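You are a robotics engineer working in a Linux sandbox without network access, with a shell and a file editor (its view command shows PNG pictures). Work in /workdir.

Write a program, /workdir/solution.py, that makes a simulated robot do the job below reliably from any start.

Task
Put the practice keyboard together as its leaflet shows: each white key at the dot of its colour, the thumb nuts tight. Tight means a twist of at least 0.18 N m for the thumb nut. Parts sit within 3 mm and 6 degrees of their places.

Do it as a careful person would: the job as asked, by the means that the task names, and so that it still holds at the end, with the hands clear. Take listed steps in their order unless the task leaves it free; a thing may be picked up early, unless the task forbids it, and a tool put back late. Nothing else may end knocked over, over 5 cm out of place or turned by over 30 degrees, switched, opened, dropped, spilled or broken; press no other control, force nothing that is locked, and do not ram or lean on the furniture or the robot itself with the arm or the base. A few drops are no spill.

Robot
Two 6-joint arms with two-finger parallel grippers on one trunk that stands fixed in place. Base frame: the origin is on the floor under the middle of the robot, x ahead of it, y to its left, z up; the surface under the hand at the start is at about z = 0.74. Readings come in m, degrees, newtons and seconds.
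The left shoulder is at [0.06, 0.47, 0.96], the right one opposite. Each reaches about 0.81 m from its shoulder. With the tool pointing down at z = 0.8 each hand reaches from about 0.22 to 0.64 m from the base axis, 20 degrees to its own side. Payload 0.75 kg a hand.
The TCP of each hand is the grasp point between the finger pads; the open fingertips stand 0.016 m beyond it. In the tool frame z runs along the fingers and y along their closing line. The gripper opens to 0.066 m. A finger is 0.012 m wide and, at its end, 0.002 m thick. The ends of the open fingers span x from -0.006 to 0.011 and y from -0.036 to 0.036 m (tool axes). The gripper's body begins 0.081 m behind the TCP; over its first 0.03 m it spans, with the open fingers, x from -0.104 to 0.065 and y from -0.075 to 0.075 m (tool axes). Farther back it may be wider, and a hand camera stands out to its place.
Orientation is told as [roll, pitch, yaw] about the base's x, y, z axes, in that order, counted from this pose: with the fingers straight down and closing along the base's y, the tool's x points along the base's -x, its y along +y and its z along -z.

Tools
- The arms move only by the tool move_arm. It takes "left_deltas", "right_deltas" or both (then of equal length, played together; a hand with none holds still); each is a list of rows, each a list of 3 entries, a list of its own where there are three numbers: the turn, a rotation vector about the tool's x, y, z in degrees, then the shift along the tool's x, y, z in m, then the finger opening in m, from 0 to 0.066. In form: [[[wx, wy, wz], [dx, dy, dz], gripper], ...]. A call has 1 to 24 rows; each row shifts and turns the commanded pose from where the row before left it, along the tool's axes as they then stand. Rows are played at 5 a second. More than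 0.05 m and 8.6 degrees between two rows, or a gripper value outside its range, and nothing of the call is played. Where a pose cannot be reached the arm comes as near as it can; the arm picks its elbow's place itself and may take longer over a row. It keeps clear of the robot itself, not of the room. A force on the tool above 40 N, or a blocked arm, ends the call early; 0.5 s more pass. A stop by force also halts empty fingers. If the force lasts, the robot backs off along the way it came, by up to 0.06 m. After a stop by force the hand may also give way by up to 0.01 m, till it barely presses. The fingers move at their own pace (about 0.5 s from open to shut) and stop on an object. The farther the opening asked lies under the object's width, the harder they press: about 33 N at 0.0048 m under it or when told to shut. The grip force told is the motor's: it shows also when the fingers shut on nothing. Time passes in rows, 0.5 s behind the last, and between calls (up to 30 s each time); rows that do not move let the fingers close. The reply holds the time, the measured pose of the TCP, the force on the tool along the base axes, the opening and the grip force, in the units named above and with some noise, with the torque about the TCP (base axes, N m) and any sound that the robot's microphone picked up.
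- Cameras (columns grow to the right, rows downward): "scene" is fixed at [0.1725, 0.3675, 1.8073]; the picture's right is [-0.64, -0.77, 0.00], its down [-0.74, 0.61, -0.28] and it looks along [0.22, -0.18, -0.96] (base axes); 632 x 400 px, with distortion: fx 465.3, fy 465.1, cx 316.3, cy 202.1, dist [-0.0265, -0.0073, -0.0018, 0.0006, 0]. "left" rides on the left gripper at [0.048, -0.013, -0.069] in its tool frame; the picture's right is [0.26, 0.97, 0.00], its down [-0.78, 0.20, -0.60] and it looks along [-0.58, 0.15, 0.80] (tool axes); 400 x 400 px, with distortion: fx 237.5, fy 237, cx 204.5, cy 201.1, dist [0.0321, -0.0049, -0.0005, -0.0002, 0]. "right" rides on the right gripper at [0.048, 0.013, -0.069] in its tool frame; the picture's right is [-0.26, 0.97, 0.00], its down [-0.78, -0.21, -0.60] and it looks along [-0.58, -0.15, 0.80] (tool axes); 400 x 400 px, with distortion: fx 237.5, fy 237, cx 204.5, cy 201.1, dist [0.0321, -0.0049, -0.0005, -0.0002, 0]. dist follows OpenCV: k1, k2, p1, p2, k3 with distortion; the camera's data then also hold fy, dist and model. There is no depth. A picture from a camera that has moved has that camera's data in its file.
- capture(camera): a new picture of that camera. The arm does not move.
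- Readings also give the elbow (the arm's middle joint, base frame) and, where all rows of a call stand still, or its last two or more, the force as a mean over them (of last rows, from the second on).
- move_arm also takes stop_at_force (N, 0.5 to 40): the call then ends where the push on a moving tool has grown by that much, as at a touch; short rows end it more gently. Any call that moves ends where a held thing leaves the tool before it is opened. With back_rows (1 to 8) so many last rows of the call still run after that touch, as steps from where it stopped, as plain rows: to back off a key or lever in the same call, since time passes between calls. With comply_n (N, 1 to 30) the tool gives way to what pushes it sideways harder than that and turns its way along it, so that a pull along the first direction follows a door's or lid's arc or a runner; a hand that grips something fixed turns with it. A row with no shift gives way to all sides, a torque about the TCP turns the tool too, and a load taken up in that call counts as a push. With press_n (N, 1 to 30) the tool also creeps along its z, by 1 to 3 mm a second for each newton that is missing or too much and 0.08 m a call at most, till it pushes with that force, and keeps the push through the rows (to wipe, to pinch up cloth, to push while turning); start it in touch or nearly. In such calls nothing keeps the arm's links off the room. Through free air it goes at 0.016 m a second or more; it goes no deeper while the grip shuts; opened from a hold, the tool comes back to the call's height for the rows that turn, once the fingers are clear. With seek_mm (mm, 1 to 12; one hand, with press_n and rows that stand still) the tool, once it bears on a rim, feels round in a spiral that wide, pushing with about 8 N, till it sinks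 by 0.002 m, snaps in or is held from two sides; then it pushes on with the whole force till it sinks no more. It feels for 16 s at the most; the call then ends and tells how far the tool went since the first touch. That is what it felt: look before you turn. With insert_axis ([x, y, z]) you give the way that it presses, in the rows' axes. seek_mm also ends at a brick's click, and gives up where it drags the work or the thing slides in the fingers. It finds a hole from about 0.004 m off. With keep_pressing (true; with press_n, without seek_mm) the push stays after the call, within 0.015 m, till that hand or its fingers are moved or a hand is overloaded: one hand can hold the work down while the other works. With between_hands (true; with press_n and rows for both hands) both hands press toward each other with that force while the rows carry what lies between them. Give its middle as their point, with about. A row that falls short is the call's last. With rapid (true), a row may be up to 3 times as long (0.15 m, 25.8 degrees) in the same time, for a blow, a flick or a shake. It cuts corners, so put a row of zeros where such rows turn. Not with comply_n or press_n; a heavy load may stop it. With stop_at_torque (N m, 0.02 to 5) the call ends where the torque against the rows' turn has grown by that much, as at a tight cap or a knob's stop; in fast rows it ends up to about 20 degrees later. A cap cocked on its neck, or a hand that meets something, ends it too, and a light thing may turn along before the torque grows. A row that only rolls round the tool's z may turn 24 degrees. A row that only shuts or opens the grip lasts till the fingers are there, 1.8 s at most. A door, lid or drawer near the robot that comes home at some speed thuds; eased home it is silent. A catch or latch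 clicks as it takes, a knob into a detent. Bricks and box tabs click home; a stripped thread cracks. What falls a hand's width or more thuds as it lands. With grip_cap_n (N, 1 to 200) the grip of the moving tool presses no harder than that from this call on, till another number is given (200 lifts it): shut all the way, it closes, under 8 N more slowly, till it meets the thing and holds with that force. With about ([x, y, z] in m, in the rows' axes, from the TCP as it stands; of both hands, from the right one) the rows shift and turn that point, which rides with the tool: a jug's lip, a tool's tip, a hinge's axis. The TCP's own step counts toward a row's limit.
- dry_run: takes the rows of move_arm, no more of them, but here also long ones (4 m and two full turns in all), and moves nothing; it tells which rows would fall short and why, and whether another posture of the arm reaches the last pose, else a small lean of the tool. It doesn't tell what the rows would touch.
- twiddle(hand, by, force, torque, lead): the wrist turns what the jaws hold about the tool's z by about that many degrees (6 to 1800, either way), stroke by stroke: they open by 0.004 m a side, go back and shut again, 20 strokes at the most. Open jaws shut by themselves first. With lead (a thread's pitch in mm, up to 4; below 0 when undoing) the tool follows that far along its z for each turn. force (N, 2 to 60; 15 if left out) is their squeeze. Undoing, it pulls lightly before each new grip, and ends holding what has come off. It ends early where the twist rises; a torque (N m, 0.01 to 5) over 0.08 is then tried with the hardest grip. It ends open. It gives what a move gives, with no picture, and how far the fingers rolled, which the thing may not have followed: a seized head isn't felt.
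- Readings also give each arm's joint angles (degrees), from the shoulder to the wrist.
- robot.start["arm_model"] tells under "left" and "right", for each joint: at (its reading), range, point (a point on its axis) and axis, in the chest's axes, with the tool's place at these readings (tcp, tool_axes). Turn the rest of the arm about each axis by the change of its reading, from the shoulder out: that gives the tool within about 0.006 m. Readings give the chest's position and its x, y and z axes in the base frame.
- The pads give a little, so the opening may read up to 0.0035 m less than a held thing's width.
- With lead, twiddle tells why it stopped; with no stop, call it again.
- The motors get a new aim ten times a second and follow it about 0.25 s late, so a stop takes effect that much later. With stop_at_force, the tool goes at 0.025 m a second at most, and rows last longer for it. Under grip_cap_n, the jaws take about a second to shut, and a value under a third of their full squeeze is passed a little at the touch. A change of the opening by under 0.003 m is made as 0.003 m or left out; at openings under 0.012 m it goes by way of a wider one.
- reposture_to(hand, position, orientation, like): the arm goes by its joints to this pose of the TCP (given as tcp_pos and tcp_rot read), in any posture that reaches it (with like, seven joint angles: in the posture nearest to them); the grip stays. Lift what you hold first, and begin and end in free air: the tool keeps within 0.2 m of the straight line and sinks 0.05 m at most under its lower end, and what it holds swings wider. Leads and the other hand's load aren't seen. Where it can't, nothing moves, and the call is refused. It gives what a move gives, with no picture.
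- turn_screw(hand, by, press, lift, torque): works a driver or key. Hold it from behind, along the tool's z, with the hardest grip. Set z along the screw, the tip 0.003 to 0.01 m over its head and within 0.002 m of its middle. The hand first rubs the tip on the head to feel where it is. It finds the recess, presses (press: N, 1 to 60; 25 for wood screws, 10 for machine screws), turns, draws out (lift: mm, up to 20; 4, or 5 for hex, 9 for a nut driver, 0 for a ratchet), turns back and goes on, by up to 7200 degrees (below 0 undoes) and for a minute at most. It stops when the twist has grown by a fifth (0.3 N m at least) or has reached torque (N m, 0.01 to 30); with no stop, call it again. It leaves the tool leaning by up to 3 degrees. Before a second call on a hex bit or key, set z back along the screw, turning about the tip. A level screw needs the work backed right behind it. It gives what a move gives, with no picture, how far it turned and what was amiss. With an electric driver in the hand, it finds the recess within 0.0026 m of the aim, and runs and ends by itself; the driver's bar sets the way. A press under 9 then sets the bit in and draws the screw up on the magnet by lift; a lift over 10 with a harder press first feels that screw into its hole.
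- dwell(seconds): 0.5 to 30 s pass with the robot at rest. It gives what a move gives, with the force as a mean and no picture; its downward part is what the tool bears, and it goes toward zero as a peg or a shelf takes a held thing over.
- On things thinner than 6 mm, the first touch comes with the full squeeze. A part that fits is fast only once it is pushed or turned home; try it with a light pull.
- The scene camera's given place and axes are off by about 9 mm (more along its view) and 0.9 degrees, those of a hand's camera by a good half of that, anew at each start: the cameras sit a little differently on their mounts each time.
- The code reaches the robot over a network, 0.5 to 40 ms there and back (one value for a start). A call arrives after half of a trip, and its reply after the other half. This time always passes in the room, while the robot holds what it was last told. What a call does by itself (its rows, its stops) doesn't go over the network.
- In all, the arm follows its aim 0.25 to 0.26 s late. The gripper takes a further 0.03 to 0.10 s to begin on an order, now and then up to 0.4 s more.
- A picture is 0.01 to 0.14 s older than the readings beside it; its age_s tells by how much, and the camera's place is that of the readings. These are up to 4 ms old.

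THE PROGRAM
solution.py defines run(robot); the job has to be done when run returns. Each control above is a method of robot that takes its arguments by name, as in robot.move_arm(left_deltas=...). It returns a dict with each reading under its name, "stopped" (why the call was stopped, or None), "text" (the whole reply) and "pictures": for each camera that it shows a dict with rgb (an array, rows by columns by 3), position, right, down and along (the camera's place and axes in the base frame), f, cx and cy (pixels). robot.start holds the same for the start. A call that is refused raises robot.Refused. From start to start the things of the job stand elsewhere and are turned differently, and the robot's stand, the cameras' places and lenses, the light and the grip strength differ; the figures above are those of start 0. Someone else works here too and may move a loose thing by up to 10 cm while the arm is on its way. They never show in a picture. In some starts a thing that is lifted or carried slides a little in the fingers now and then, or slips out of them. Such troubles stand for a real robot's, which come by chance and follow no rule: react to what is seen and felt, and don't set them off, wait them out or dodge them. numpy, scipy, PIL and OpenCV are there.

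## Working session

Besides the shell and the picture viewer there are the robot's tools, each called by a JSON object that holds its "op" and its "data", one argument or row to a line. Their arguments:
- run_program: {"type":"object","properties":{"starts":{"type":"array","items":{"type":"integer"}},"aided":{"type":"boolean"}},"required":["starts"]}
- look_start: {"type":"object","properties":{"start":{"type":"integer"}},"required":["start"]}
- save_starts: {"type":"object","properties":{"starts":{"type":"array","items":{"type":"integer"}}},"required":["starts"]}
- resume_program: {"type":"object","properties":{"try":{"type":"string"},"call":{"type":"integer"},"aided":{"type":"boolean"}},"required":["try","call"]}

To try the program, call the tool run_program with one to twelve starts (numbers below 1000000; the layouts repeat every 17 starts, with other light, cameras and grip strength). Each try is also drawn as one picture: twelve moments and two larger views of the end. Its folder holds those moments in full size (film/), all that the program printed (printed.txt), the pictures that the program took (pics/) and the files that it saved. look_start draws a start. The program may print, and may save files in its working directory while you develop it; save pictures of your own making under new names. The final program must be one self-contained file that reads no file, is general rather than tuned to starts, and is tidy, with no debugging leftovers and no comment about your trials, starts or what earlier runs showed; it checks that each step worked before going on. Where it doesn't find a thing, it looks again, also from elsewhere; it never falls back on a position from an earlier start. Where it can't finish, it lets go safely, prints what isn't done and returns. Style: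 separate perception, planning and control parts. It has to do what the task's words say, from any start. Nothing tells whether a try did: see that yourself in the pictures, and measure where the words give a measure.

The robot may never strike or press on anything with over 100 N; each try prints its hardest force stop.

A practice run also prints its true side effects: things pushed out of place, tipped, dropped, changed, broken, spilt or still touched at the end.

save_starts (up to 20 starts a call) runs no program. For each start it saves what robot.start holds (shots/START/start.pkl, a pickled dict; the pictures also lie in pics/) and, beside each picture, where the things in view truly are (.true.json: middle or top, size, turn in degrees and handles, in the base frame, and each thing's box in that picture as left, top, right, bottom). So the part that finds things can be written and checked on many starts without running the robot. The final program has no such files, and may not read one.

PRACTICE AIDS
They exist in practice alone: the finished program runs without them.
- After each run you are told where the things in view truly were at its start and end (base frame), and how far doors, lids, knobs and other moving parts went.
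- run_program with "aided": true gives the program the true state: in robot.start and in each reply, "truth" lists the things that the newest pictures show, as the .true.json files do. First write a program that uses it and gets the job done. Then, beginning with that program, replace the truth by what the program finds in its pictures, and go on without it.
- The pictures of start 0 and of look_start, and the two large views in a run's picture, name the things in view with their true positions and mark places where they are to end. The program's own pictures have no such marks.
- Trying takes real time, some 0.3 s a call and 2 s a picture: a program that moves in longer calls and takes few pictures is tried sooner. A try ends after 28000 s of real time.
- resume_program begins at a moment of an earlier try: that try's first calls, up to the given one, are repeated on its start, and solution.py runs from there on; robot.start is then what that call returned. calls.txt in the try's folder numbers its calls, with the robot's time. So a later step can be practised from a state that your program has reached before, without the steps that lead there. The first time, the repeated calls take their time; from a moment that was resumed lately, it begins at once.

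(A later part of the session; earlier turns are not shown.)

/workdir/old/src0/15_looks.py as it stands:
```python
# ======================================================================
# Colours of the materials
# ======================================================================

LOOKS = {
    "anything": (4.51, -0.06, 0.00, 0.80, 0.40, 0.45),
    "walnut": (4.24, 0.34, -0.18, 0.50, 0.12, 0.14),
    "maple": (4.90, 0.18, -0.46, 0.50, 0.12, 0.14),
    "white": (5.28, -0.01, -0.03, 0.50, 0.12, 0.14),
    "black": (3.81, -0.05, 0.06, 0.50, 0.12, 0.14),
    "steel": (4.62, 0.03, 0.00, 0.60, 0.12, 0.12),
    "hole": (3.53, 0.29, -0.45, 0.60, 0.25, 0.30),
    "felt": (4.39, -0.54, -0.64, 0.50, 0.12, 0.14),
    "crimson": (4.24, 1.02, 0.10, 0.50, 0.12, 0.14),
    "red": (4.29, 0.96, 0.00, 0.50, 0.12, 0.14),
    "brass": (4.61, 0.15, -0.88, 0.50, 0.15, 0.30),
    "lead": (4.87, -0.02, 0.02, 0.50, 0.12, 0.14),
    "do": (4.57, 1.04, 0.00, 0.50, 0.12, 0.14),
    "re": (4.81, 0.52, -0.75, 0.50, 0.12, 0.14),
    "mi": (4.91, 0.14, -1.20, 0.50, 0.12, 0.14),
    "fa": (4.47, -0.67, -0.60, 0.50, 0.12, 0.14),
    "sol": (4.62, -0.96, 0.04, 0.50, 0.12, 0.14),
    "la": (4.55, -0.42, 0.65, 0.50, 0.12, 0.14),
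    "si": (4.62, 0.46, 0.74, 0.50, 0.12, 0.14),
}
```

```bash
cd /workdir && cat src/15_looks.py src/20_shapes.py src/30_kinematics.py src/32_hand.py src/48_bench.py
```

```text
# ======================================================================
# The kit: what each part looks like and where it belongs
# ======================================================================

# Each material's log brightness, red over green and blue over green when it faces up, then the spread of the three.
LOOKS = {
    "anything": (4.50, -0.03, -0.03, 0.80, 0.30, 0.30),
    "mat": (4.30, -0.18, 0.08, 0.50, 0.07, 0.06),
    "walnut": (4.36, 0.28, -0.20, 0.30, 0.09, 0.08),
    "maple": (5.10, 0.17, -0.33, 0.25, 0.07, 0.09),
    "white": (5.42, -0.01, -0.03, 0.20, 0.05, 0.06),
    "black": (3.90, -0.03, 0.00, 0.35, 0.05, 0.05),
    "steel": (4.90, 0.02, -0.03, 0.50, 0.08, 0.07),
    "hole": (3.30, 0.24, -0.30, 0.55, 0.22, 0.25),
    "felt": (4.55, -0.41, -0.43, 0.30, 0.13, 0.13),
    "crimson": (4.15, 0.85, 0.04, 0.30, 0.18, 0.08),
    "red": (4.55, 0.72, -0.04, 0.35, 0.20, 0.08),
    "brass": (4.65, 0.16, -0.78, 0.40, 0.09, 0.20),
    "lead": (4.76, -0.03, 0.03, 0.30, 0.07, 0.09),
    "do": (4.65, 0.85, -0.03, 0.30, 0.20, 0.09),
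    "re": (4.85, 0.50, -0.62, 0.30, 0.11, 0.18),
    "mi": (4.98, 0.16, -0.90, 0.30, 0.08, 0.25),
    "fa": (4.58, -0.48, -0.42, 0.30, 0.15, 0.13),
    "sol": (4.66, -0.70, 0.01, 0.30, 0.20, 0.08),
    "la": (4.56, -0.36, 0.48, 0.30, 0.12, 0.15),
    "si": (4.62, 0.33, 0.50, 0.30, 0.12, 0.15),
}
MATERIAL = {name: index for index, name in enumerate(LOOKS)}
BOX, ROD, BALL = range(3)


def box(material, x, y, z):
    return BOX, MATERIAL[material], (x[0], y[0], z[0]), (x[1], y[1], z[1])


def rod(material, x, y, radius, z):
    return ROD, MATERIAL[material], (x - radius, y - radius, z[0]), (x + radius, y + radius, z[1])


def pin(material, x, y, radius, z):
    """An upright rod with a round top."""
    ball = (BALL,) + rod(material, x, y, radius, (z[1] - 2 * radius, z[1]))[1:]
    return [rod(material, x, y, radius, (z[0], z[1] - radius)), ball]


def around(middle, width):
    return middle - width / 2, middle + width / 2


class Shape:
    """A union of boxes, upright rods and balls, with points along its outlines."""

    def __init__(self, solids):
        self.kind, self.material, self.low, self.high = (np.array(column) for column in zip(*solids))
        self.bounds = np.array([self.low.min(0), self.high.max(0)], float)
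        self.middle, self.size = self.bounds.mean(0), self.bounds[1] - self.bounds[0]
        self.corners = np.array(list(itertools.product(*self.bounds.T)))
        rows = np.array([(index, *row) for index in range(len(solids)) for row in self._outline(index)])
        self.edge_solid, self.edge_rank = rows[:, 0].astype(int), rows[:, 1].astype(int)
        self.edge_line = np.cumsum(np.diff(self.edge_rank, prepend=0) != 1)
        self.edge_point, self.edge_step, self.edge_radius = rows[:, 2:5], rows[:, 5:8], rows[:, 8]

    def _outline(self, index, spacing=1.2):
        """Yields (rank on its edge, point, step to the next, radius of a rounded limb)."""
        low, high, kind = self.low[index], self.high[index], self.kind[index]
        size, middle = high - low, (low + high) / 2

        def line(start, axis, radius=0.0):
            count = int(size[axis] / spacing)
            step = np.eye(3)[axis] * size[axis] / max(count, 1)
            for k in range(count if count > 1 else 0):
                yield (k - count // 2, *(start + (k + 0.5) * step), *step, radius)

        if kind == BOX:
            for axis, a, b in itertools.product(range(3), (0, 1), (0, 1)):
                yield from line(low + np.roll((0, a, b), axis) * size, axis)
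        elif kind == ROD:
            radius = size[0] / 2
            count = 8 * int(np.ceil(2 * np.pi * radius / spacing / 8))
            for z, k in itertools.product((low[2], high[2]), range(count)):
                c, s = radius * math.cos(2 * np.pi * k / count), radius * math.sin(2 * np.pi * k / count)
                yield k, middle[0] + c, middle[1] + s, z, -2 * np.pi * s / count, 2 * np.pi * c / count, 0, 0
            for side in (-1, 1):
                yield from line(np.r_[middle[:2], low[2]], 2, side * radius)
        else:
            for step, side in itertools.product(((4, 0, 0), (0, 4, 0), (3, 3, 0), (3, -3, 0)), (-1, 1)):
                yield (0, *middle, *step, side * size[0] / 2)

    def cast(self, origin, rays):
        """For rays from one origin: distance to the first hit (inf for none), its solid and its face."""
        distance = np.full(len(rays), np.inf)
        solid, face = np.zeros(len(rays), int), np.zeros(len(rays), int)
        rays = np.where(np.abs(rays) < 1e-7, 1e-7, rays)
        ends = (self.bounds - origin)[:, None] / rays
        near = np.flatnonzero(ends.min(0).max(1) <= ends.max(0).min(1))
        if not len(near):
            return distance, solid, face
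        d = rays[near].T[:, :, None]
        a, b = (self.low - origin).T[:, None] / d, (self.high - origin).T[:, None] / d
        enter, leave = np.minimum(a, b), np.maximum(a, b)
        curved = np.flatnonzero(self.kind != BOX)
        if len(curved):
            axes = np.ones((len(curved), 3))
            axes[:, 2] = self.kind[curved] == BALL
            centre = ((self.low[curved] + self.high[curved]) / 2 - origin) * axes
            radius = (self.high[curved, 0] - self.low[curved, 0]) / 2
            square, mixed = rays[near] ** 2 @ axes.T, rays[near] @ centre.T
            spare = mixed ** 2 - square * ((centre ** 2).sum(1) - radius ** 2)
            root = np.where(spare > 0, np.sqrt(np.abs(spare)), -1.0)
            enter[:2, :, curved], leave[:2, :, curved] = (mixed - root) / square, (mixed + root) / square
        first = enter.max(0)
        first[(first > leave.min(0)) | (first < 0)] = np.inf
        best, rows = first.argmin(1), np.arange(len(near))
        distance[near], solid[near], face[near] = first[rows, best], best, enter[:, rows, best].argmax(0)
        return distance, solid, face

    def gaps(self, points):
        """The distance of each point from the solids' boxes; below zero inside."""
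        beyond = np.maximum(self.low - points[:, None], points[:, None] - self.high)
        return (np.linalg.norm(np.maximum(beyond, 0), axis=2) + np.minimum(beyond.max(2), 0)).min(1)

# ======================================================================
# The arms' geometry
# ======================================================================

UPPER_ARM, FOREARM, HAND = (59.55, 0.0, 300.0), 300.0, 199.7
FINGERS_DOWN = np.diag([-1.0, 1.0, -1.0, 1.0])
FINGER_TIP = 16.0
WIDE_OPEN = 66.0


class Kinematics:
    """One arm's geometry, with the errors of its joint readings and of its camera's mount."""

    # Spread of the joints' offsets (degrees), of their sag (degrees per metre of lever) and of the mount (mm, degrees).
    ERROR_SPREAD = np.array([2.0] * 6 + [0.5] * 3 + [4, 4, 9, 0.6, 0.6, 0.6])

    def __init__(self, model, chest):
        def real(name):
            return np.delete(np.array(model[name], float), 2, 0)

        self.shoulder = 1000 * (real("point")[1] + chest)
        self.signs = np.ones(6)
        self.signs[[0, 3, 5]] = np.sign(real("axis")[0, 2])
        self.limits = real("range") * DEG
        self.errors = np.zeros(len(self.ERROR_SPREAD))
        self.told_mount = np.eye(4)

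    def forward(self, joints):
        upper = shift(*self.shoulder) @ turn_z(joints[0]) @ turn_y(joints[1]) @ shift(*UPPER_ARM)
        wrist = upper @ turn_y(joints[2] - np.pi / 2) @ shift(FOREARM) @ turn_x(joints[3]) @ turn_y(joints[4])
        return wrist @ turn_x(joints[5]) @ shift(HAND) @ turn_y(np.pi / 2)

    def backward(self, tool):
        """The joint angles of a tool pose, elbow up; None beyond the stretched arm."""
        wrist = tool[:3, 3] - HAND * tool[:3, 2] - self.shoulder
        span, upper = math.hypot(*wrist), math.hypot(*UPPER_ARM)
        if not 50 < span < upper + FOREARM:
            return None
        waist, rise = math.atan2(wrist[1], wrist[0]), math.asin(wrist[2] / span)
        at_shoulder = math.acos((upper ** 2 + span ** 2 - FOREARM ** 2) / (2 * upper * span))
        slope = math.acos((FOREARM ** 2 + span ** 2 - upper ** 2) / (2 * FOREARM * span)) - rise
        shoulder = math.atan2(UPPER_ARM[2], UPPER_ARM[0]) - rise - at_shoulder
        rest = (turn_z(waist) @ turn_y(slope)).T @ tool @ turn_y(-np.pi / 2)
        return np.array([waist, shoulder, slope - shoulder + np.pi / 2, math.atan2(rest[1, 0], -rest[2, 0]),
                         math.acos(min(1.0, rest[0, 0])), math.atan2(rest[0, 1], rest[0, 2])])

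    def _misreading(self, joints):
        slope = joints[1] + joints[2] - np.pi / 2
        hand = 0.1 * math.cos(slope + joints[4])
        forearm = 0.45 * math.cos(slope) + hand
        sag = self.errors[6:9] * (0.8 * math.sin(joints[1] + 0.2) + forearm - 1, forearm - 0.3, hand)
        return (self.errors[:6] + (0, sag[0], sag[1], 0, sag[2], 0)) * DEG

    def tool(self, joints):
        """Where the tool truly is at these joint readings."""
        return self.forward(joints + self._misreading(joints))

    def joints(self, tool, margin=0.0):
        """The joint readings that truly give this tool pose, or None. The margin is in degrees."""
        joints = self.backward(tool)
        if joints is None:
            return None
        joints = joints - self._misreading(joints - self._misreading(joints))
        room = np.minimum(joints - self.limits[:, 0], self.limits[:, 1] - joints) / DEG
        return joints if (room > np.array([2, 1.2, 18, 2, 2, 1.5]) + margin * np.array([1, 1, 2, 1, 1, 1])).all() else None

    @property
    def mount(self):
        return self.told_mount @ from_twist(self.errors[9:] * (1, 1, 1, DEG, DEG, DEG))


    def camera(self, joints):
        return self.tool(joints) @ self.mount


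# A finger's outline from its tip up: z, then its span in x and its thickness, in the tool's frame.
FINGER = np.array([(15, -2, 8.5, 2.5), (-48, -10.5, 26, 20), (-59, -12, 33.5, 22), (-80, -12, 27.5, 22)], float)
PAD_MIDDLE, PAD_GIVE = 3.0, 0.7
HAND_BLOCKS = (((35, 68), (-30, 30), (-111, -62)), ((-35, 35), (-75, 75), (-111, -81)),
               ((-106, -35), (-25, 25), (-140, -92)), ((-30, 30), (-35, 35), (-220, -111)))


def finger_slice(z, opening, side):
    """The two opposite corners of a cut through one finger."""
    left, right, thickness = (np.interp(-z, -FINGER[:, 0], FINGER[:, k]) for k in (1, 2, 3))
    pad = opening / 2 + PAD_GIVE
    return (left, right), (side * pad, side * (pad + thickness)), (z, z)


def box_skin(spans, spacing):
    """Points all over the faces of a box."""
    axes = [np.linspace(low, high, int(np.ceil(abs(high - low) / spacing)) + 1) for low, high in spans]
    grid = np.array(list(itertools.product(*axes)))
    return grid[((grid == grid[0]) | (grid == grid[-1])).any(1)]


@functools.lru_cache(maxsize=None)
def hand_points(opening):
    """Points on the hand, and how much more room than the fingertips each of them should be given."""
    fingers = [box_skin(finger_slice(z, opening, side), 4 if z > -10 else 9)
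               for z in (15, 11, 7, 2, -4, -12, -21, -30, -39, -48, -59, -70) for side in (-1, 1)]
    points = np.concatenate(fingers + [box_skin(spans, 16) for spans in HAND_BLOCKS])
    return points, np.interp(-points[:, 2], (-15, 0, 60, 80), (0, 0.5, 4, 7))


class Bench:
    """What is known about the things on the table."""

    def __init__(self):
        self.bed, self.loose, self.fitted = None, [], []
        self.mat = None

    @property
    def level(self):
        """The height of the mat."""
        return self.bed.pose[2, 3] if self.bed else TABLE + MAT_THICKNESS

    @property
    def things(self):
        return [self.bed] * bool(self.bed) + self.fitted + self.loose

    def apart_from(self, *parts):
        return [thing for thing in self.things if thing not in parts]

    def missing(self):
        names = [step.name for step in STEPS]
        for part in self.fitted + self.loose:
            names.remove(part.name)
        return names

    def outline_mat(self, views):
        """Finds the mat's four corners."""
        top = TopView(views, self.level, self.things)
        blue = cv2.morphologyEx(np.uint8(top.odds["mat"] > 0.5), cv2.MORPH_OPEN, np.ones((4, 4), np.uint8))
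        covered = blue.copy()
        for thing in self.things:
            cells = (apply(thing.pose, thing.shape.corners)[:, 1::-1] - top.CORNER[::-1]) / top.CELL
            cv2.polylines(covered, [cv2.convexHull(np.int32(cells))], True, 1, 12)
        labels = cv2.connectedComponents(covered)[1]
        corner = np.int32((apply(self.bed.pose, self.bed.shape.corners[0])[:2] - top.CORNER) / top.CELL)
        cells = np.argwhere((labels == labels[tuple(corner)]) & (blue > 0))
        cells = cells * top.CELL + top.CORNER if len(cells) > 999 else apply(self.bed.pose, self.bed.shape.corners)[:, :2]
        self.mat = cv2.boxPoints(cv2.minAreaRect(np.float32(cells)))

    def inside_mat(self, points):
        """How far points lie inside the mat's edge."""
        inward = unit(self.mat.mean(0) - (self.mat + np.roll(self.mat, 1, 0)) / 2)
        return (points[..., :2] @ inward.T - (self.mat * inward).sum(1)).min(-1)

    def floor(self, point):
        """The height of the mat or of the bare table at a point."""
        return self.level - MAT_THICKNESS * (self.inside_mat(point) < -6)

    def on_offer(self, places):
        """How believable it is, from 0 to 1, that a part has its middle at these places."""
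        outside = np.maximum(-self.inside_mat(places), 0)
        return np.where((outside < 190) & (places[:, 0] > 190), 1 - outside / 700, 0)
```

```bash
cd /workdir && cat src/50_plan.py src/55_grasp.py; cat dev/h.py dev/x8.py mk.sh dev/tr.sh dev/show.py
```

```text
# ======================================================================
# Planning: room to move, and places to look from
# ======================================================================

TRUNK = Shape([box("anything", (100, 166), (-800, 800), (700, 866))])
HIGH_ENOUGH = 108.0


def vantages(kinematics, target, level, distances):
    """Yields (joints, direction of view) for hand poses from which the camera sees a target well."""
    aim = kinematics.mount @ turn_x(12 * DEG)
    points, _ = hand_points(WIDE_OPEN)
    for yaw, pitch, roll in itertools.product(range(0, 360, 30), (-15, 5, 25), (-20, 0, 20)):
        turn = turn_z(yaw * DEG) @ turn_y(pitch * DEG) @ turn_x(roll * DEG) @ FINGERS_DOWN
        extent = apply(turn, points)
        for distance in distances:
            tool = shift(*(target - apply(turn @ aim, (0, 0, distance)))) @ turn
            low, high = extent.min(0) + tool[:3, 3], extent.max(0) + tool[:3, 3]
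            joints = kinematics.joints(tool, 5)
            if joints is not None and low[2] > level + HIGH_ENOUGH + 35 * (low[0] < 200) and high[0] < 690:
                yield joints, (turn @ aim)[:3, 2]


def best_vantage(kinematics, now, target, level, distances, used=()):
    """The joints for a steep look at a target, near the present ones and unlike the directions already used."""
    def cost(option):
        joints, direction = option
        likeness = sum(max(0.0, 0.5 - np.linalg.norm(direction - other)) for other in used)
        return 4 * (1 + direction[2]) + 0.5 * direction[1] + 0.15 * np.abs(joints - now).max() + 3 * likeness

    return min(vantages(kinematics, target, level, distances), key=cost, default=(None, None))


def varied_vantages(kinematics, targets, level, count):
    """Joints for looks at targets from postures that differ as much as possible."""
    options = [joints for target in targets for joints, direction in vantages(kinematics, target, level, (210, 290))
               if direction[2] < -0.62]
    chosen = options[:1]
    while 0 < len(chosen) < min(count, len(options)):
        apart = (np.array(options)[:, None] - chosen) * (3, 1.5, 1, 1.5, 1.5, 0.5)
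        chosen.append(options[np.linalg.norm(apart, axis=2).min(1).argmax()])
    return sorted(chosen, key=lambda joints: joints[5])


def room(points, things, floor, spare=0.0):
    """The least distance from points, less what each should have to spare, to things, the table and the trunk."""
    spare = np.broadcast_to(spare, len(points))
    least = (np.minimum(points[:, 2] - floor, TRUNK.gaps(points)) - spare).min()
    for thing in things:
        local = apply(inverse(thing.pose), points)
        near = (np.abs(local - thing.shape.middle) < thing.shape.size / 2 + 16).all(1)
        if near.any():
            least = min(least, (thing.shape.gaps(local[near]) - spare[near]).min())
    return least


def hand_room(tool, opening, things, floor):
    points, spare = hand_points(round(opening))
    return room(apply(tool, points), things, floor, spare)


def raised(kinematics, joints, height):
    """Joints that hold the hand so much higher, drawn in toward the shoulder as far as that needs."""
    tool = shift(z=height) @ kinematics.tool(joints)
    inward = unit((kinematics.shoulder - apply(tool, (0, 0, -HAND))) * (1, 1, 0))
    options = (kinematics.joints(shift(*inward * draw) @ tool) for draw in range(0, 200, 10))
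    return next((option for option in options if option is not None), joints)


def above(kinematics, tool, height):
    """Joints that hold the hand at a height over a tool pose; None if that pose is out of reach."""
    joints = kinematics.joints(tool)
    return None if joints is None else raised(kinematics, joints, height)


def circling(rows):
    """For each row of a searching move, the share of the way done and a point of one round that ends in the middle."""
    shares = np.arange(1, rows + 1) / rows
    return zip(shares, np.column_stack([np.cos(8 * shares), np.sin(8 * shares)]) * (shares < 0.85)[:, None])


def wiggle(rows):
    """For each row of a searching move, the share of the way done and a point of a circling that swells and dies away."""
    shares = np.arange(1, rows + 1) / rows
    sways = np.column_stack([np.cos(5 * np.pi * shares), np.sin(5 * np.pi * shares)])
    return zip(shares, sways * np.interp(shares, (0, 0.2, 0.5, 0.8, 0.95), (0, 0.3, 1, 1, 0))[:, None])


def way_over(kinematics, start, end, load, ceiling):
    """Stations in joint space between two postures that keep the hand, and its load's points, above a ceiling."""
    points = np.vstack([hand_points(WIDE_OPEN)[0][::3], load])

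    def lack(joints):
        spots = apply(kinematics.tool(joints), points)
        return (np.where(spots[:, 0] < 185, TRUNK.bounds[1, 2] + 15, ceiling) - spots[:, 2]).max()

    for extra in range(0, 150, 15):
        stations = [raised(kinematics, joints, max(lack(joints) + extra, 0)) for joints in (start, end)]
        if max(lack(joints) for joints in np.linspace(*stations, 12)) < 6:
            break
    return stations + [end]



# ======================================================================
# Planning: grasps, and which hand takes a part where
# ======================================================================

# The tool's pose in the part's frame, the width between the pads, and what speaks against it in the air and at a seat.
Grasp = collections.namedtuple("Grasp", "tool width strain blindness")
# One arm takes a part, seen as lying at `start`, and brings it to `goal`: its seat if `final`, else a place to rest.
Move = collections.namedtuple("Move", "cost arm part grasp start goal final")
LEANS = (-30, -15, 0, 12, 24, 35)
NUT_STROKE = 30 * DEG


def tool_at(x, y, tip, lean, turn):
    """The tool with its fingertips' lowest corner at height `tip`, its wrist leaning by `lean` degrees toward -x."""
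    tip += 5 * abs(math.sin(lean * DEG))
    return shift(x, y, tip) @ turn_y(-lean * DEG) @ turn_z(turn) @ FINGERS_DOWN @ shift(-PAD_MIDDLE, 0, -FINGER[0, 0])


@functools.lru_cache(maxsize=None)
def grasps(name):
    """The ways to hold an upright part. Those are cheap that lie near its middle and let the camera see a hole."""
    shape = SHAPES[name]
    if name == "nut":
        return [Grasp(shift(z=10) @ turn_y(-lean * DEG) @ turn_z(np.pi) @ FINGERS_DOWN @ shift(-2 * bool(lean), 0, -9),
                      24, 0.0, abs(lean) / 20 + (lean < 0)) for lean in (0, 10, 18, 26, 35, 43, -18, -30)]
    holes = ((shape.low + shape.high) / 2)[shape.material == MATERIAL["hole"], 0]
    places, width, tip = {"sharp": ((15, 36, 99, 145), 12.5, 9), "cheek": ((70, 88, 108, 120, 175), 24.8, 23),
                          "rail": ((55, 75, 111, 147, 167), 23.8, 4)}.get(name, ((62, 82, 132, 145, 190), 13, 8))
    found = []
    for x, lean, side in itertools.product(places, LEANS, (1, -1)):
        ahead = side * (holes[name == "cheek":] - x) * math.cos(lean * DEG)
        blindness = 3 * (not ((ahead > 14) & (ahead < 44)).any()) + (side * lean - 20) ** 2 / 2500
        found.append(Grasp(tool_at(x, 0, tip, lean, np.pi * (side > 0)), width, ((x - shape.middle[0]) / 60) ** 2, blindness))
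    return found


def symmetries(name):
    """The turns that leave a part as it was."""
    if name == "nut":
        return [turn_z(angle * DEG) for angle in range(0, 360, 15)]
    return [np.eye(4)] + [end_for_end(SHAPES[name])] * (name == "rail")


def stretch(kinematics, tool, rise):
    """What speaks against a tool pose near the end of an arm's reach; infinite where it can't work there."""
    if any(kinematics.joints(shift(z=height) @ tool, margin) is None for height, margin in ((0, 2.5), (rise, 0.5))):
        return np.inf
    span = np.linalg.norm(apply(tool, (0, 0, -HAND)) - kinematics.shoulder)
    return (max(0.0, span - 555) / 25) ** 2 + span / 1000


class Access:
    """What speaks against each grasp of a part for one arm, and at which of some like poses the grasp is best made."""

    def __init__(self, arm, name, places, things, floor, gap, rise=45.0, swing=0.0):
        swings = [turn_z(angle) for angle in {-swing, 0.0, swing}]
        costs = np.zeros((len(places), len(grasps(name))))
        for (row, (place, penalty)), (column, grasp) in itertools.product(enumerate(places), enumerate(grasps(name))):
            tools = [place @ turn @ grasp.tool for turn in swings]
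            cost = penalty + max(stretch(arm.kinematics, tool, rise) for tool in tools)
            if cost < np.inf:
                clear = min(hand_room(tool, grasp.width + 2 * gap, things, floor) for tool in tools)
                cost += np.inf if clear < -0.5 else max(0.0, 3 - clear) / 3
            costs[row, column] = cost
        self.arm, self.costs, self.places = arm, costs.min(0), [places[row][0] for row in costs.argmin(0)]


def resting_access(arm, bench, part, place, rolls=(0,)):
    """Access to a part that lies at a place. With rolls, the fingers may come at it so many degrees askew."""
    middle = shift(*part.shape.middle)
    places = [(place @ turn @ middle @ turn_x(roll * DEG) @ inverse(middle), abs(roll) / 8)
              for turn in symmetries(part.name) for roll in rolls]
    return Access(arm, part.name, places, bench.apart_from(part), bench.floor(apply(place, part.shape.middle)), 3)


def picking_accesses(arms, bench, parts):
    """The arms' accesses to those of some loose parts that they can take, askew only if need be."""
    for rolls in ((0,), (-7, 7, -14, 14, -21, 21, -28, 28)):
        found = [(part, resting_access(arm, bench, part, part.pose, rolls)) for part in parts for arm in arms]
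        found = [(part, access) for part, access in found if access.costs.min() < np.inf]
        if found:
            return found
    return []


def seat_access(arm, bench, step):
    """Fingers have to stay above the white keys, so a part may have to be let go a little over its seat."""
    drop = {"cheek": 6.5, "rail": 0.0, "nut": 0.0}.get(step.name, 11.5)
    rise = step.pins[0][2] - step.seat[2, 3] - drop + 15
    places = [(bench.bed.pose @ shift(z=drop) @ step.seat @ turn, 0) for turn in symmetries(step.name)]
    return Access(arm, step.name, places, bench.things, bench.level, 2, rise, NUT_STROKE * (step.name == "nut"))


def best_move(part, start, goal, final):
    """The cheapest grasp that suits two accesses of one arm."""
    options = grasps(part.name)
    costs = start.costs + goal.costs + [grasp.strain + final * grasp.blindness for grasp in options]
    best = costs.argmin()
    return Move(costs[best], start.arm, part, options[best], start.places[best], goal.places[best], final)


def free_places(bench, part, arms):
    """Yields poses on the mat at which a part would lie clear of everything else, first those near all these arms."""
    along = unit(bench.mat[1] - bench.mat[0])
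    grid = box_skin([*zip(bench.mat.min(0), bench.mat.max(0)), (bench.level, bench.level)], 10)
    distance = np.max([np.linalg.norm((grid - arm.kinematics.shoulder)[:, :2], axis=1) for arm in arms], 0)
    grid, distance = grid[distance < 750], distance[distance < 750]
    middle = part.shape.middle * (1, 1, 0)
    outline = box_skin([*part.shape.bounds.T[:2], (4, 4)], 14) - middle
    options = []
    for angle in math.atan2(along[1], along[0]) + np.arange(1 if part.kind == "nut" else 8) * np.pi / 4:
        points = grid[:, None] + apply(turn_z(angle), outline)
        clear = bench.inside_mat(points).min(1) + 4
        for thing in bench.apart_from(part):
            beyond = np.abs(apply(inverse(thing.pose), points) - thing.shape.middle) - thing.shape.size / 2
            clear = np.minimum(clear, np.linalg.norm(np.maximum(beyond, 0), axis=2).min(1))
        costs = np.maximum(distance, 500) / 30 - np.minimum(clear, 30) / 8
        options += [(costs[k], shift(*grid[k]) @ turn_z(angle)) for k in np.flatnonzero(clear > 11)]
    frames = np.array([frame for _, frame in sorted(options, key=lambda option: option[0])])
    while len(frames):
        yield frames[0] @ shift(*-middle)
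        frames = frames[np.abs((frames - frames[0])[:, :2] * (99, 99, 0, 1)).max((1, 2)) > 25]


def cheapest(moves):
    return min((move for move in moves if move.cost < np.inf), key=lambda move: move.cost, default=None)


def relays(bench, part, start, seats):
    """Yields moves that lay a part down where one of the arms can take it on to its seat."""
    for place in itertools.islice(free_places(bench, part, [seat.arm for seat in seats]), 120):
        rests = {seat.arm: resting_access(seat.arm, bench, part, place) for seat in seats}
        move = best_move(part, start, rests[start.arm], False)
        cost = move.cost + min(best_move(part, rests[seat.arm], seat, True).cost for seat in seats) + 1
        if cost < np.inf:
            yield move._replace(cost=cost)


def next_move(arms, bench, step):
    """The move that brings a part to the step's seat, or else to a place from which one can. None if there is none."""
    seats = [seat_access(arm, bench, step) for arm in arms]
    starts = picking_accesses(arms, bench, [part for part in bench.loose if part.name == step.name])
    moves = [best_move(part, start, seat, True) for part, start in starts for seat in seats if seat.arm is start.arm]
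    if starts and min(move.cost for move in moves) > 5 and min(seat.costs.min() for seat in seats) < np.inf:
        strains = [grasp.strain for grasp in grasps(step.name)]
        part, start = min(starts, key=lambda entry: (entry[1].costs + strains).min())
        moves += itertools.islice(relays(bench, part, start, seats), 8)
    return cheapest(moves)

# ---------------- development harness
import pickle,time,traceback
np.set_printoptions(precision=2,suppress=True,linewidth=220)
exec(open('/workdir/dev/draw.py').read())
class Counted:
    n=0;clock=0;views=0
    def __init__(s,r): s.r=r;s.start=r.start;s.Refused=r.Refused
    def __getattr__(s,k):
        def f(**a):
            Counted.n+=1;d=getattr(s.r,k)(**a);Counted.clock=d.get('clock',Counted.clock)
            odd=[l for l in d['text'].split('\n') if any(w in l.lower() for w in('sound','heard','thud','click','stop','reach','left the','slip','crack'))]
            if k!='capture' and (odd or d.get('stopped')): trace('  !',k,d.get('stopped'),' / '.join(odd)[:400])
            return d
        return f
def trace(*a):
    with open('trace.txt','a') as f: print('%d %.0fs'%(Counted.n,Counted.clock),*a,file=f)
def trace_view(view,bodies,tag):
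    Counted.views+=1;trace('v%d'%Counted.views,tag)
    with open('views.pkl','ab') as f: pickle.dump(dict(n=Counted.views,tag=tag,png=cv2.imencode('.png',view.rgb)[1],free=np.packbits(view.free),v={k:getattr(view,k) for k in('gain','joints','focal','centre','distortion','pose')},kin=dict(view.kinematics.__dict__),bodies=[(b.name,b.pose) for b in bodies]),f)
def save_state(arms,bench,tag):
    trace('STATE',tag)
    pickle.dump(dict(arms=[(a.kinematics.__dict__,{k:getattr(a,k) for k in('gain','offset','command','opening','joints','width')}) for a in arms],bed=bench.bed.pose,mat=bench.mat,loose=[(p.name,p.pose) for p in bench.loose],fitted=[(p.name,p.pose) for p in bench.fitted]),open('state_%d.pkl'%Counted.n,'wb'))
def load_state(robot,path):
    D=pickle.load(open('/workdir/runs/'+path,'rb'));Counted.n=int(path.split('_')[-1][:-4]);robot.start=pickle.load(open('/workdir/shots/0/start.pkl','rb'))
    arms=[Arm(robot,'left'),Arm(robot,'right')];b=Bench()
    for a,(k,d) in zip(arms,D['arms']): a.kinematics.__dict__.update(k);a.__dict__.update(d)
    b.bed=Part('bed',D['bed']);b.mat=D['mat'];b.loose=[Part(*p) for p in D['loose']];b.fitted=[Part(*p) for p in D['fitted']]
    return arms,b
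def run(robot):
    robot=Counted(robot);arms,bench=load_state(robot,STATE);look=Lookout(arms,bench);F=Fitter(look)
    try:
        for step in STEPS[len(bench.fitted):UPTO]:
            while True:
                m=next_move(arms,bench,step);trace('STEP',step.name,m.arm.side,m.final,round(m.cost,1),brief(m.grasp.tool))
                F.take(m)
                if m.final: break
                F.put_down(m)
            F.seat(m,step);bench.loose.remove(m.part);bench.fitted.append(m.part);save_state(arms,bench,step.name)
        for a in arms: look.park(a)
    except Exception: print(traceback.format_exc()[-600:])
#!/bin/bash
# mk.sh [dev files]: builds solution.py
cd /workdir; if [ $# -gt 0 ]; then (echo "import os; os.environ['OPENBLAS_NUM_THREADS']='1'"; cat src/*.py "$@") > solution.py; else cat src/*.py > solution.py; fi; python3 -m py_compile solution.py
#!/bin/bash
# tr.sh RUN [from] [to]: compact trace
awk -v a=${2:-0} -v b=${3:-99999} '$1>=a && $1<=b' /workdir/runs/$1*/trace.txt | grep -vE ' find |v[0-9]+ load$|STATE' | cut -c1-${W:-130}
# show.py run cols zoom n n n ...   (negative n: no overlay)
from lib import *
L=logged(sys.argv[1]);N=[int(a) for a in sys.argv[4:]];z=float(sys.argv[3])
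sheet([overlay(*revive(L[n]),z,6) if n>0 else cv2.resize(revive(L[-n])[0].rgb,None,fx=z,fy=z,interpolation=cv2.INTER_CUBIC) for n in N],int(sys.argv[2]),'/workdir/pics/a.png',labels=['%d %s'%(abs(n),L[abs(n)]['tag'][:22]) for n in N])
```

```bash
cd /workdir && cat src/40_fit.py
```

```text
# ======================================================================
# Perception: fitting known shapes to the edges in a picture
# ======================================================================

TINT_MEAN = np.array([look[:3] for look in LOOKS.values()])
TINT_SPREAD = np.array([look[3:] for look in LOOKS.values()])


def tint(rgb):
    """Log brightness, red over green and blue over green."""
    logs = np.log(rgb + np.float32(8))
    red, green, blue = logs[..., 0], logs[..., 1], logs[..., 2]
    return np.stack([(red + green + blue) / 3, red - green, blue - green], -1)


def expected_tint(material, shade):
    """The mean and the spread of a material's tint; shade runs from 0 (facing up) to 1 (facing sideways)."""
    shade = shade[..., None] * (1, 0, 0)
    darker = np.where(material == MATERIAL["walnut"], 0.25, 0.7)[..., None]
    return TINT_MEAN[material] - darker * shade, TINT_SPREAD[material] + 0.15 * shade


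def tint_misfit(tints, material, shade):
    """How far tints are from a material's, in squared spreads. Glare and over-exposure wash a colour out."""
    mean, spread = (np.float32(value) for value in expected_tint(material, shade))
    excess = tints[..., :1] - mean[..., :1]
    chroma = tints[..., 1:] - mean[..., 1:] * np.exp(-np.maximum(excess, 0))
    return (excess[..., 0] / spread[..., 0]) ** 2 + ((chroma / spread[..., 1:]) ** 2).sum(-1)


class View:
    """One picture, the place of its camera and the pixels that the fingers leave free."""

    def __init__(self, picture, kinematics, joints, gain):
        self.rgb, self.gain = np.ascontiguousarray(picture["rgb"], np.uint8), gain
        self.kinematics, self.joints = kinematics, joints
        self.focal = np.array([picture["f"], picture.get("fy", picture["f"])], float)
        self.centre = np.array([picture["cx"], picture["cy"]], float)
        self.distortion = np.array(picture.get("dist", np.zeros(5)), float)
        self.pose = kinematics.camera(joints)
        self.free = np.ones(self.rgb.shape[:2], np.uint8)

    @staticmethod
    def told_pose(picture):
        axes = np.column_stack([picture["right"], picture["down"], picture["along"]])
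        return pose(Rotation.from_matrix(axes).as_matrix(), 1000 * np.asarray(picture["position"]))

    def project(self, points):
        local = apply(inverse(self.pose), points)
        depth = np.maximum(local[..., 2], 1e-3 + np.hypot(local[..., 0], local[..., 1]) / 6)
        x, y = local[..., 0] / depth, local[..., 1] / depth
        k1, k2, p1, p2, _ = self.distortion
        r2 = np.minimum(x * x + y * y, 2.0)
        gain = 1 + k1 * r2 + k2 * r2 * r2
        bent = [x * gain + 2 * p1 * x * y + p2 * (r2 + 2 * x * x), y * gain + p1 * (r2 + 2 * y * y) + 2 * p2 * x * y]
        return np.stack(bent, -1) * self.focal + self.centre

    def rays(self, pixels):
        flat = (np.asarray(pixels, float).reshape(-1, 1, 2) - self.centre) / self.focal
        flat = cv2.undistortPoints(flat, np.eye(3), self.distortion)[:, 0]
        return unit(np.c_[flat, np.ones(len(flat))]) @ self.pose[:3, :3].T

    def shows(self, pixels):
        height, width = self.free.shape
        u, v = np.rint(pixels[..., 0]).astype(int), np.rint(pixels[..., 1]).astype(int)
        inside = (u > 1) & (v > 1) & (u < width - 2) & (v < height - 2)
        return inside & (self.free[np.clip(v, 0, height - 1), np.clip(u, 0, width - 1)] > 0)

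    def colours(self, pixels):
        """Colours at a two-dimensional array of pixel places."""
        found = cv2.remap(self.rgb, pixels.astype(np.float32), None, cv2.INTER_LINEAR, borderMode=cv2.BORDER_REPLICATE)
        return found * self.gain

    def blank(self, mask, points, border):
        """Clears, in a mask of this picture, whatever the hull of these points covers."""
        points = points[apply(inverse(self.pose), points)[:, 2] > 1]
        if len(points) > 2:
            hull = cv2.convexHull(np.rint(self.project(points)).astype(np.int32))
            cv2.fillConvexPoly(mask, hull, 0)
            cv2.polylines(mask, [hull], True, 0, 2 * border + 1)

    def hide_fingers(self, opening, border=4):
        tool = self.pose @ inverse(self.kinematics.mount)
        self.free[:] = 1
        for side, span in itertools.product((-1, 1), ((15, 0), (0, -48), (-48, -80))):
            corners = np.array([c for z in np.linspace(*span, 16) for c in itertools.product(*finger_slice(z, opening, side))])
            inner = np.abs(corners[:, 1]) < opening / 2 + 2
            corners[:, 1] += side * inner * np.maximum(5 - corners[:, 2], 0) * np.where(corners[:, 0] > 0, 0.13, 0.04)
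            self.blank(self.free, apply(tool, corners), border)

    def finger_colour(self):
        """The grey fingers' colour, relative to its green: the camera's colour cast."""
        self.hide_fingers(WIDE_OPEN, 0)
        inside = cv2.erode(1 - self.free, np.ones((15, 15), np.uint8)) > 0
        colours = cv2.blur(self.rgb.astype(np.float32), (5, 5))[inside] + 0.5
        colours = colours[colours[:, 1] <= np.percentile(colours[:, 1], 75)]
        return np.median(colours / colours[:, 1:2], 0)


def first_hits(view, bodies, pixels):
    """What should be seen at these pixels: distance, shade, body (-1 for none), solid, face and material."""
    rays = view.rays(pixels)
    distance, shade = np.full(len(rays), np.inf), np.zeros(len(rays))
    found = np.tile([-1, -1, -1, MATERIAL["anything"]], (len(rays), 1))
    for index, body in enumerate(bodies):
        reach, solid, face = body.shape.cast(apply(inverse(body.pose), view.pose[:3, 3]), rays @ body.pose[:3, :3])
        nearer = reach < distance
        if nearer.any():
            solid, face = solid[nearer], face[nearer]
            distance[nearer], shade[nearer] = reach[nearer], 1 - np.abs(body.pose[2, face])
            found[nearer] = np.c_[np.full(len(solid), index), solid, face, body.shape.material[solid]]
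    return (distance, shade, *found.T)


class Edges:
    """The outline points of some bodies that a view should show, and the colour steps found near each."""

    def __init__(self, view, bodies, others, reach, spacing=5.0):
        self.view, self.bodies = view, bodies
        columns = zip(*(self._outline(index, spacing) for index in range(len(bodies))))
        self.body, self.solid, self.line, self.local, self.pixel, self.normal = map(np.concatenate, columns)
        self.offset = self.merit = np.zeros((0, 1))
        if len(self.body):
            self._keep_visible(bodies + others)
        if len(self.body):
            self._find_steps(reach)
            # The points of one straight edge err together, so a long edge counts little more than a short one.
            bearing = np.int64(np.arctan2(*self.normal.T) % (2 * np.pi) / (np.pi / 2))
            _, edge, length = np.unique(np.c_[self.body, self.line, bearing] @ (10 ** 6, 5, 1), False, True, True)
            self.weight = 1.5 / (1 + length[edge] / 4)

    def _outline(self, index, spacing):
        body, view = self.bodies[index], self.view
        shape, eye = body.shape, apply(inverse(body.pose), view.pose[:3, 3])
        local, limb = shape.edge_point.copy(), shape.edge_radius != 0
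        local[limb] += shape.edge_radius[limb, None] * unit(np.cross(shape.edge_step[limb], local[limb] - eye))
        pixel = view.project(apply(body.pose, local))
        along = view.project(apply(body.pose, local + 0.1 * shape.edge_step)) - pixel
        stride = np.clip(np.rint(0.1 * spacing / (np.linalg.norm(along, axis=1) + 1e-6)), 1, 99).astype(int)
        keep = view.shows(pixel) & (shape.edge_rank % stride == 0)
        normal = unit(along[keep]) @ np.array([[0.0, 1.0], [-1.0, 0.0]])
        return np.full(keep.sum(), index), shape.edge_solid[keep], shape.edge_line[keep], local[keep], pixel[keep], normal

    def points(self):
        frames = np.array([body.pose for body in self.bodies])[self.body]
        return np.einsum("nij,nj->ni", frames[:, :3, :3], self.local) + frames[:, :3, 3]

    def _keep_visible(self, bodies):
        depth = np.linalg.norm(self.points() - self.view.pose[:3, 3], axis=1)
        probes = np.concatenate([self.pixel - 0.8 * self.normal, self.pixel + 0.8 * self.normal])
        hits = first_hits(self.view, bodies, probes)
        distance, shade, body, solid, face, material = (column.reshape(2, -1) for column in hits)
        close = np.abs(distance - depth) < 0.6 + 0.012 * depth
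        own = (body == self.body) & (solid == self.solid)
        hidden = (distance < depth) & ~close & ~own
        distinct = (material[0] != material[1]) | ((face[0] != face[1]) & (material[0] != MATERIAL["steel"]))
        inside = body == self.body
        keep = (own & (close | ~inside[::-1])).any(0) & ~hidden.any(0) & distinct
        # A crease right beside the silhouette can't be told from it.
        crease = np.flatnonzero(keep & inside.all(0) & (face[0] != face[1]))
        if len(crease):
            probes = np.concatenate([self.pixel[crease] + k * self.normal[crease] for k in (-3.5, 3.5)])
            keep[crease] = (first_hits(self.view, self.bodies, probes)[2].reshape(2, -1) == self.body[crease]).all(0)
        self.sides, self.shades = material.T, shade.T
        for name in ("body", "solid", "line", "local", "pixel", "normal", "sides", "shades"):
            setattr(self, name, getattr(self, name)[keep])

    def _find_steps(self, reach, count=4):
        """Keeps the likeliest colour steps across each outline point: their offsets and how well they fit."""
        offsets = np.arange(-reach - 2, reach + 2.1, 0.5)
        line = self.pixel[:, None] + offsets[:, None] * self.normal[:, None]
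        along = self.normal[:, None, ::-1] * (1, -1)
        profile = sum(self.view.colours(line + k * along) for k in (-1.2, 0, 1.2)) / 3
        slope = np.linalg.norm(profile[:, 5:-1] + profile[:, 4:-2] - profile[:, 2:-4] - profile[:, 1:-5], axis=2)
        before, here, after = slope[:, :-2], slope[:, 1:-1], slope[:, 2:]
        peak = (here > before) & (here >= after) & self.view.shows(line[:, 4:-4])
        place = offsets[4:-4] + 0.25 * (after - before) / np.maximum(2 * here - before - after, 1e-6)
        tints = tint(profile)
        first, second = tints[:, 1:-7], tints[:, 7:-1]
        mean, spread = expected_tint(self.sides[:, :, None], self.shades[:, :, None])
        spread = spread + (0.15, 0.04, 0.05)
        blur = 0.25 * np.abs(second - first)
        misfit = (((first - mean[:, 0]) / (spread[:, 0] + blur)) ** 2
                  + ((second - mean[:, 1]) / (spread[:, 1] + blur)) ** 2).sum(2)
        wanted = mean[:, 1] - mean[:, 0]
        leeway = 0.6 * np.hypot(spread[:, 0], spread[:, 1]) + 0.2 * np.abs(wanted)
        misfit += (((second - first - 0.8 * wanted) / leeway) ** 2).sum(2)
        merit = peak * here ** 2 / (here ** 2 + 14.0 ** 2) / (1 + (misfit / 9) ** 3)
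        best = np.argsort(-merit, axis=1)[:, :count]
        self.offset, self.merit = np.take_along_axis(place, best, 1), np.take_along_axis(merit, best, 1)
        self.offset[self.merit == 0] = 0

    def gaps(self, width):
        """How far each point is from the steps near it, and the belief that one of them is its own."""
        moved = ((self.view.project(self.points()) - self.pixel) * self.normal).sum(1)
        gap = self.offset - moved[:, None]
        weight = self.merit * np.exp(-0.5 * (gap / width) ** 2)
        total = weight.sum(1)
        return (weight * gap).sum(1) / (total + 1e-12), total / (total + 0.08)

    def gradients(self):
        """The change of each point's offset in pixels per millimetre that it moves."""
        local = apply(inverse(self.view.pose), self.points())
        flat = self.normal * self.view.focal / local[:, 2:]
        return np.c_[flat, -(flat * local[:, :2]).sum(1) / local[:, 2]] @ self.view.pose[:3, :3].T


class Freedom:
    """Lets things (bodies or views) move together, by about `spread` (mm, degrees) along a frame's axes."""

    def __init__(self, members, frame, spread):
        self.members, self.frame = members, frame.copy()
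        self.spread = np.array(spread, float) * (1, 1, 1, DEG, DEG, DEG)
        self.moved, self.doubt = np.zeros(6), self.spread.copy()

    def slopes(self, edges, points, gradients):
        sign = np.array([(body in self.members) - (edges.view in self.members) for body in edges.bodies])[edges.body]
        if not sign.any():
            return None
        pull = gradients @ self.frame[:3, :3] * sign[:, None]
        return np.c_[pull, np.cross(apply(inverse(self.frame), points), pull)]

    def move(self, twist):
        self.moved += twist
        motion = self.frame @ from_twist(twist) @ inverse(self.frame)
        for member in self.members:
            member.pose = rigid(motion @ member.pose)


def slack(view, distance=1.2, angle=0.35):
    """The freedom of a hand's camera to be a little off the place that its arm's joints give."""
    freedom = Freedom([view], view.kinematics.camera(view.joints), [distance] * 3 + [angle] * 3)
    freedom.moved = to_twist(inverse(freedom.frame) @ view.pose)
    return freedom


def resting(parts, distance, angle, lift=0.3, tilt=0.15):
    """The freedom of things to slide on what they lie on, and to sit a little higher or askew."""
    first = parts[0]
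    frame = shift(*first.middle) @ turn_z(heading(first.pose))
    length, width, _ = first.shape.size
    return Freedom(parts, frame, (distance, distance, lift, tilt * min(2.5, length / width), tilt, angle))


def in_hand(part, tool, looseness):
    """The freedom of a part to slide and swivel between the pads, which keep it in their middle and square to them."""
    pad = tool @ shift(PAD_MIDDLE, 0, 10)
    freedom = Freedom([part], pad, (looseness, 0.8, looseness, 0.4, 2.5 * looseness, 0.7))
    held = inverse(pad) @ part.pose
    across = held[:3, np.abs(held[1, :3]).argmax()]
    across = across * np.sign(across[1])
    if across[1] > 0.99:
        middle = apply(held, (0, 0, part.shape.high[0, 2] / 2))
        freedom.moved[1::2] = middle @ across, across[2], -across[0]
    return freedom


class Calibration:
    """The freedom of an arm's errors, which move all of its views."""

    def __init__(self, kinematics, views):
        self.kinematics, self.spread, self.moved = kinematics, kinematics.ERROR_SPREAD, kinematics.errors
        self.effects = {view: self._effects(view.joints) for view in views if view.kinematics is kinematics}

    def _effects(self, joints):
        back, columns = inverse(self.kinematics.camera(joints)), []
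        for nudge in 0.01 * np.eye(len(self.spread)):
            self.kinematics.errors += nudge
            columns.append(to_twist(back @ self.kinematics.camera(joints)) / 0.01)
            self.kinematics.errors -= nudge
        return np.column_stack(columns)

    def slopes(self, edges, points, gradients):
        if edges.view not in self.effects:
            return None
        return slack(edges.view).slopes(edges, points, gradients) @ self.effects[edges.view]

    def move(self, step):
        offsets = {view: inverse(self.kinematics.camera(view.joints)) @ view.pose for view in self.effects}
        self.kinematics.errors += step
        for view, offset in offsets.items():
            view.pose = rigid(self.kinematics.camera(view.joints) @ offset)


def improve(outlines, freedoms, width):
    """One Gauss-Newton step of all freedoms toward the colour steps."""
    stiffness = 1 / np.concatenate([freedom.spread for freedom in freedoms]) ** 2
    columns = np.split(np.arange(len(stiffness)), np.cumsum([len(freedom.spread) for freedom in freedoms])[:-1])
    matrix, pull = np.diag(stiffness), -stiffness * np.concatenate([freedom.moved for freedom in freedoms])
    for edges in outlines:
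        gap, belief = edges.gaps(width)
        points, gradients = edges.points(), edges.gradients()
        blocks = [(own, freedom.slopes(edges, points, gradients)) for own, freedom in zip(columns, freedoms)]
        blocks = [block for block in blocks if block[1] is not None]
        if blocks:
            used, slopes = (np.hstack(column) for column in zip(*blocks))
            weighted = slopes.T * (belief * edges.weight / (1.5 * width) ** 2)
            matrix[np.ix_(used, used)] += weighted @ slopes
            pull[used] += weighted @ gap
    doubt = np.linalg.inv(matrix)
    for own, freedom in zip(columns, freedoms):
        freedom.move(doubt[own] @ pull)
        freedom.doubt = np.sqrt(doubt[own, own])


Support = collections.namedtuple("Support", "share count")


def fit_edges(views, bodies, freedoms, others=(), reaches=(8, 3), spacing=5.0):
    """Moves things so that their outlines meet the pictures' edges; `others` only hide what is behind them.

    Returns for each body the share of its visible outline that was found, and that outline's number of points.
    """
    outlines = []
    for reach in reaches:
        outlines = [Edges(view, list(bodies), list(others), reach, spacing) for view in views]
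        outlines = [edges for edges in outlines if len(edges.body)]
        if outlines and freedoms:
            for width in np.geomspace(reach / 2, max(0.6, reach / 8), 5):
                improve(outlines, freedoms, width)
    counts, found = np.zeros(len(bodies), int), np.zeros(len(bodies))
    for edges in outlines:
        counts += np.bincount(edges.body, minlength=len(bodies))
        found += np.bincount(edges.body, edges.gaps(0.7)[1], len(bodies))
    return {body: Support(found[k] / max(counts[k], 1), counts[k]) for k, body in enumerate(bodies)}
```

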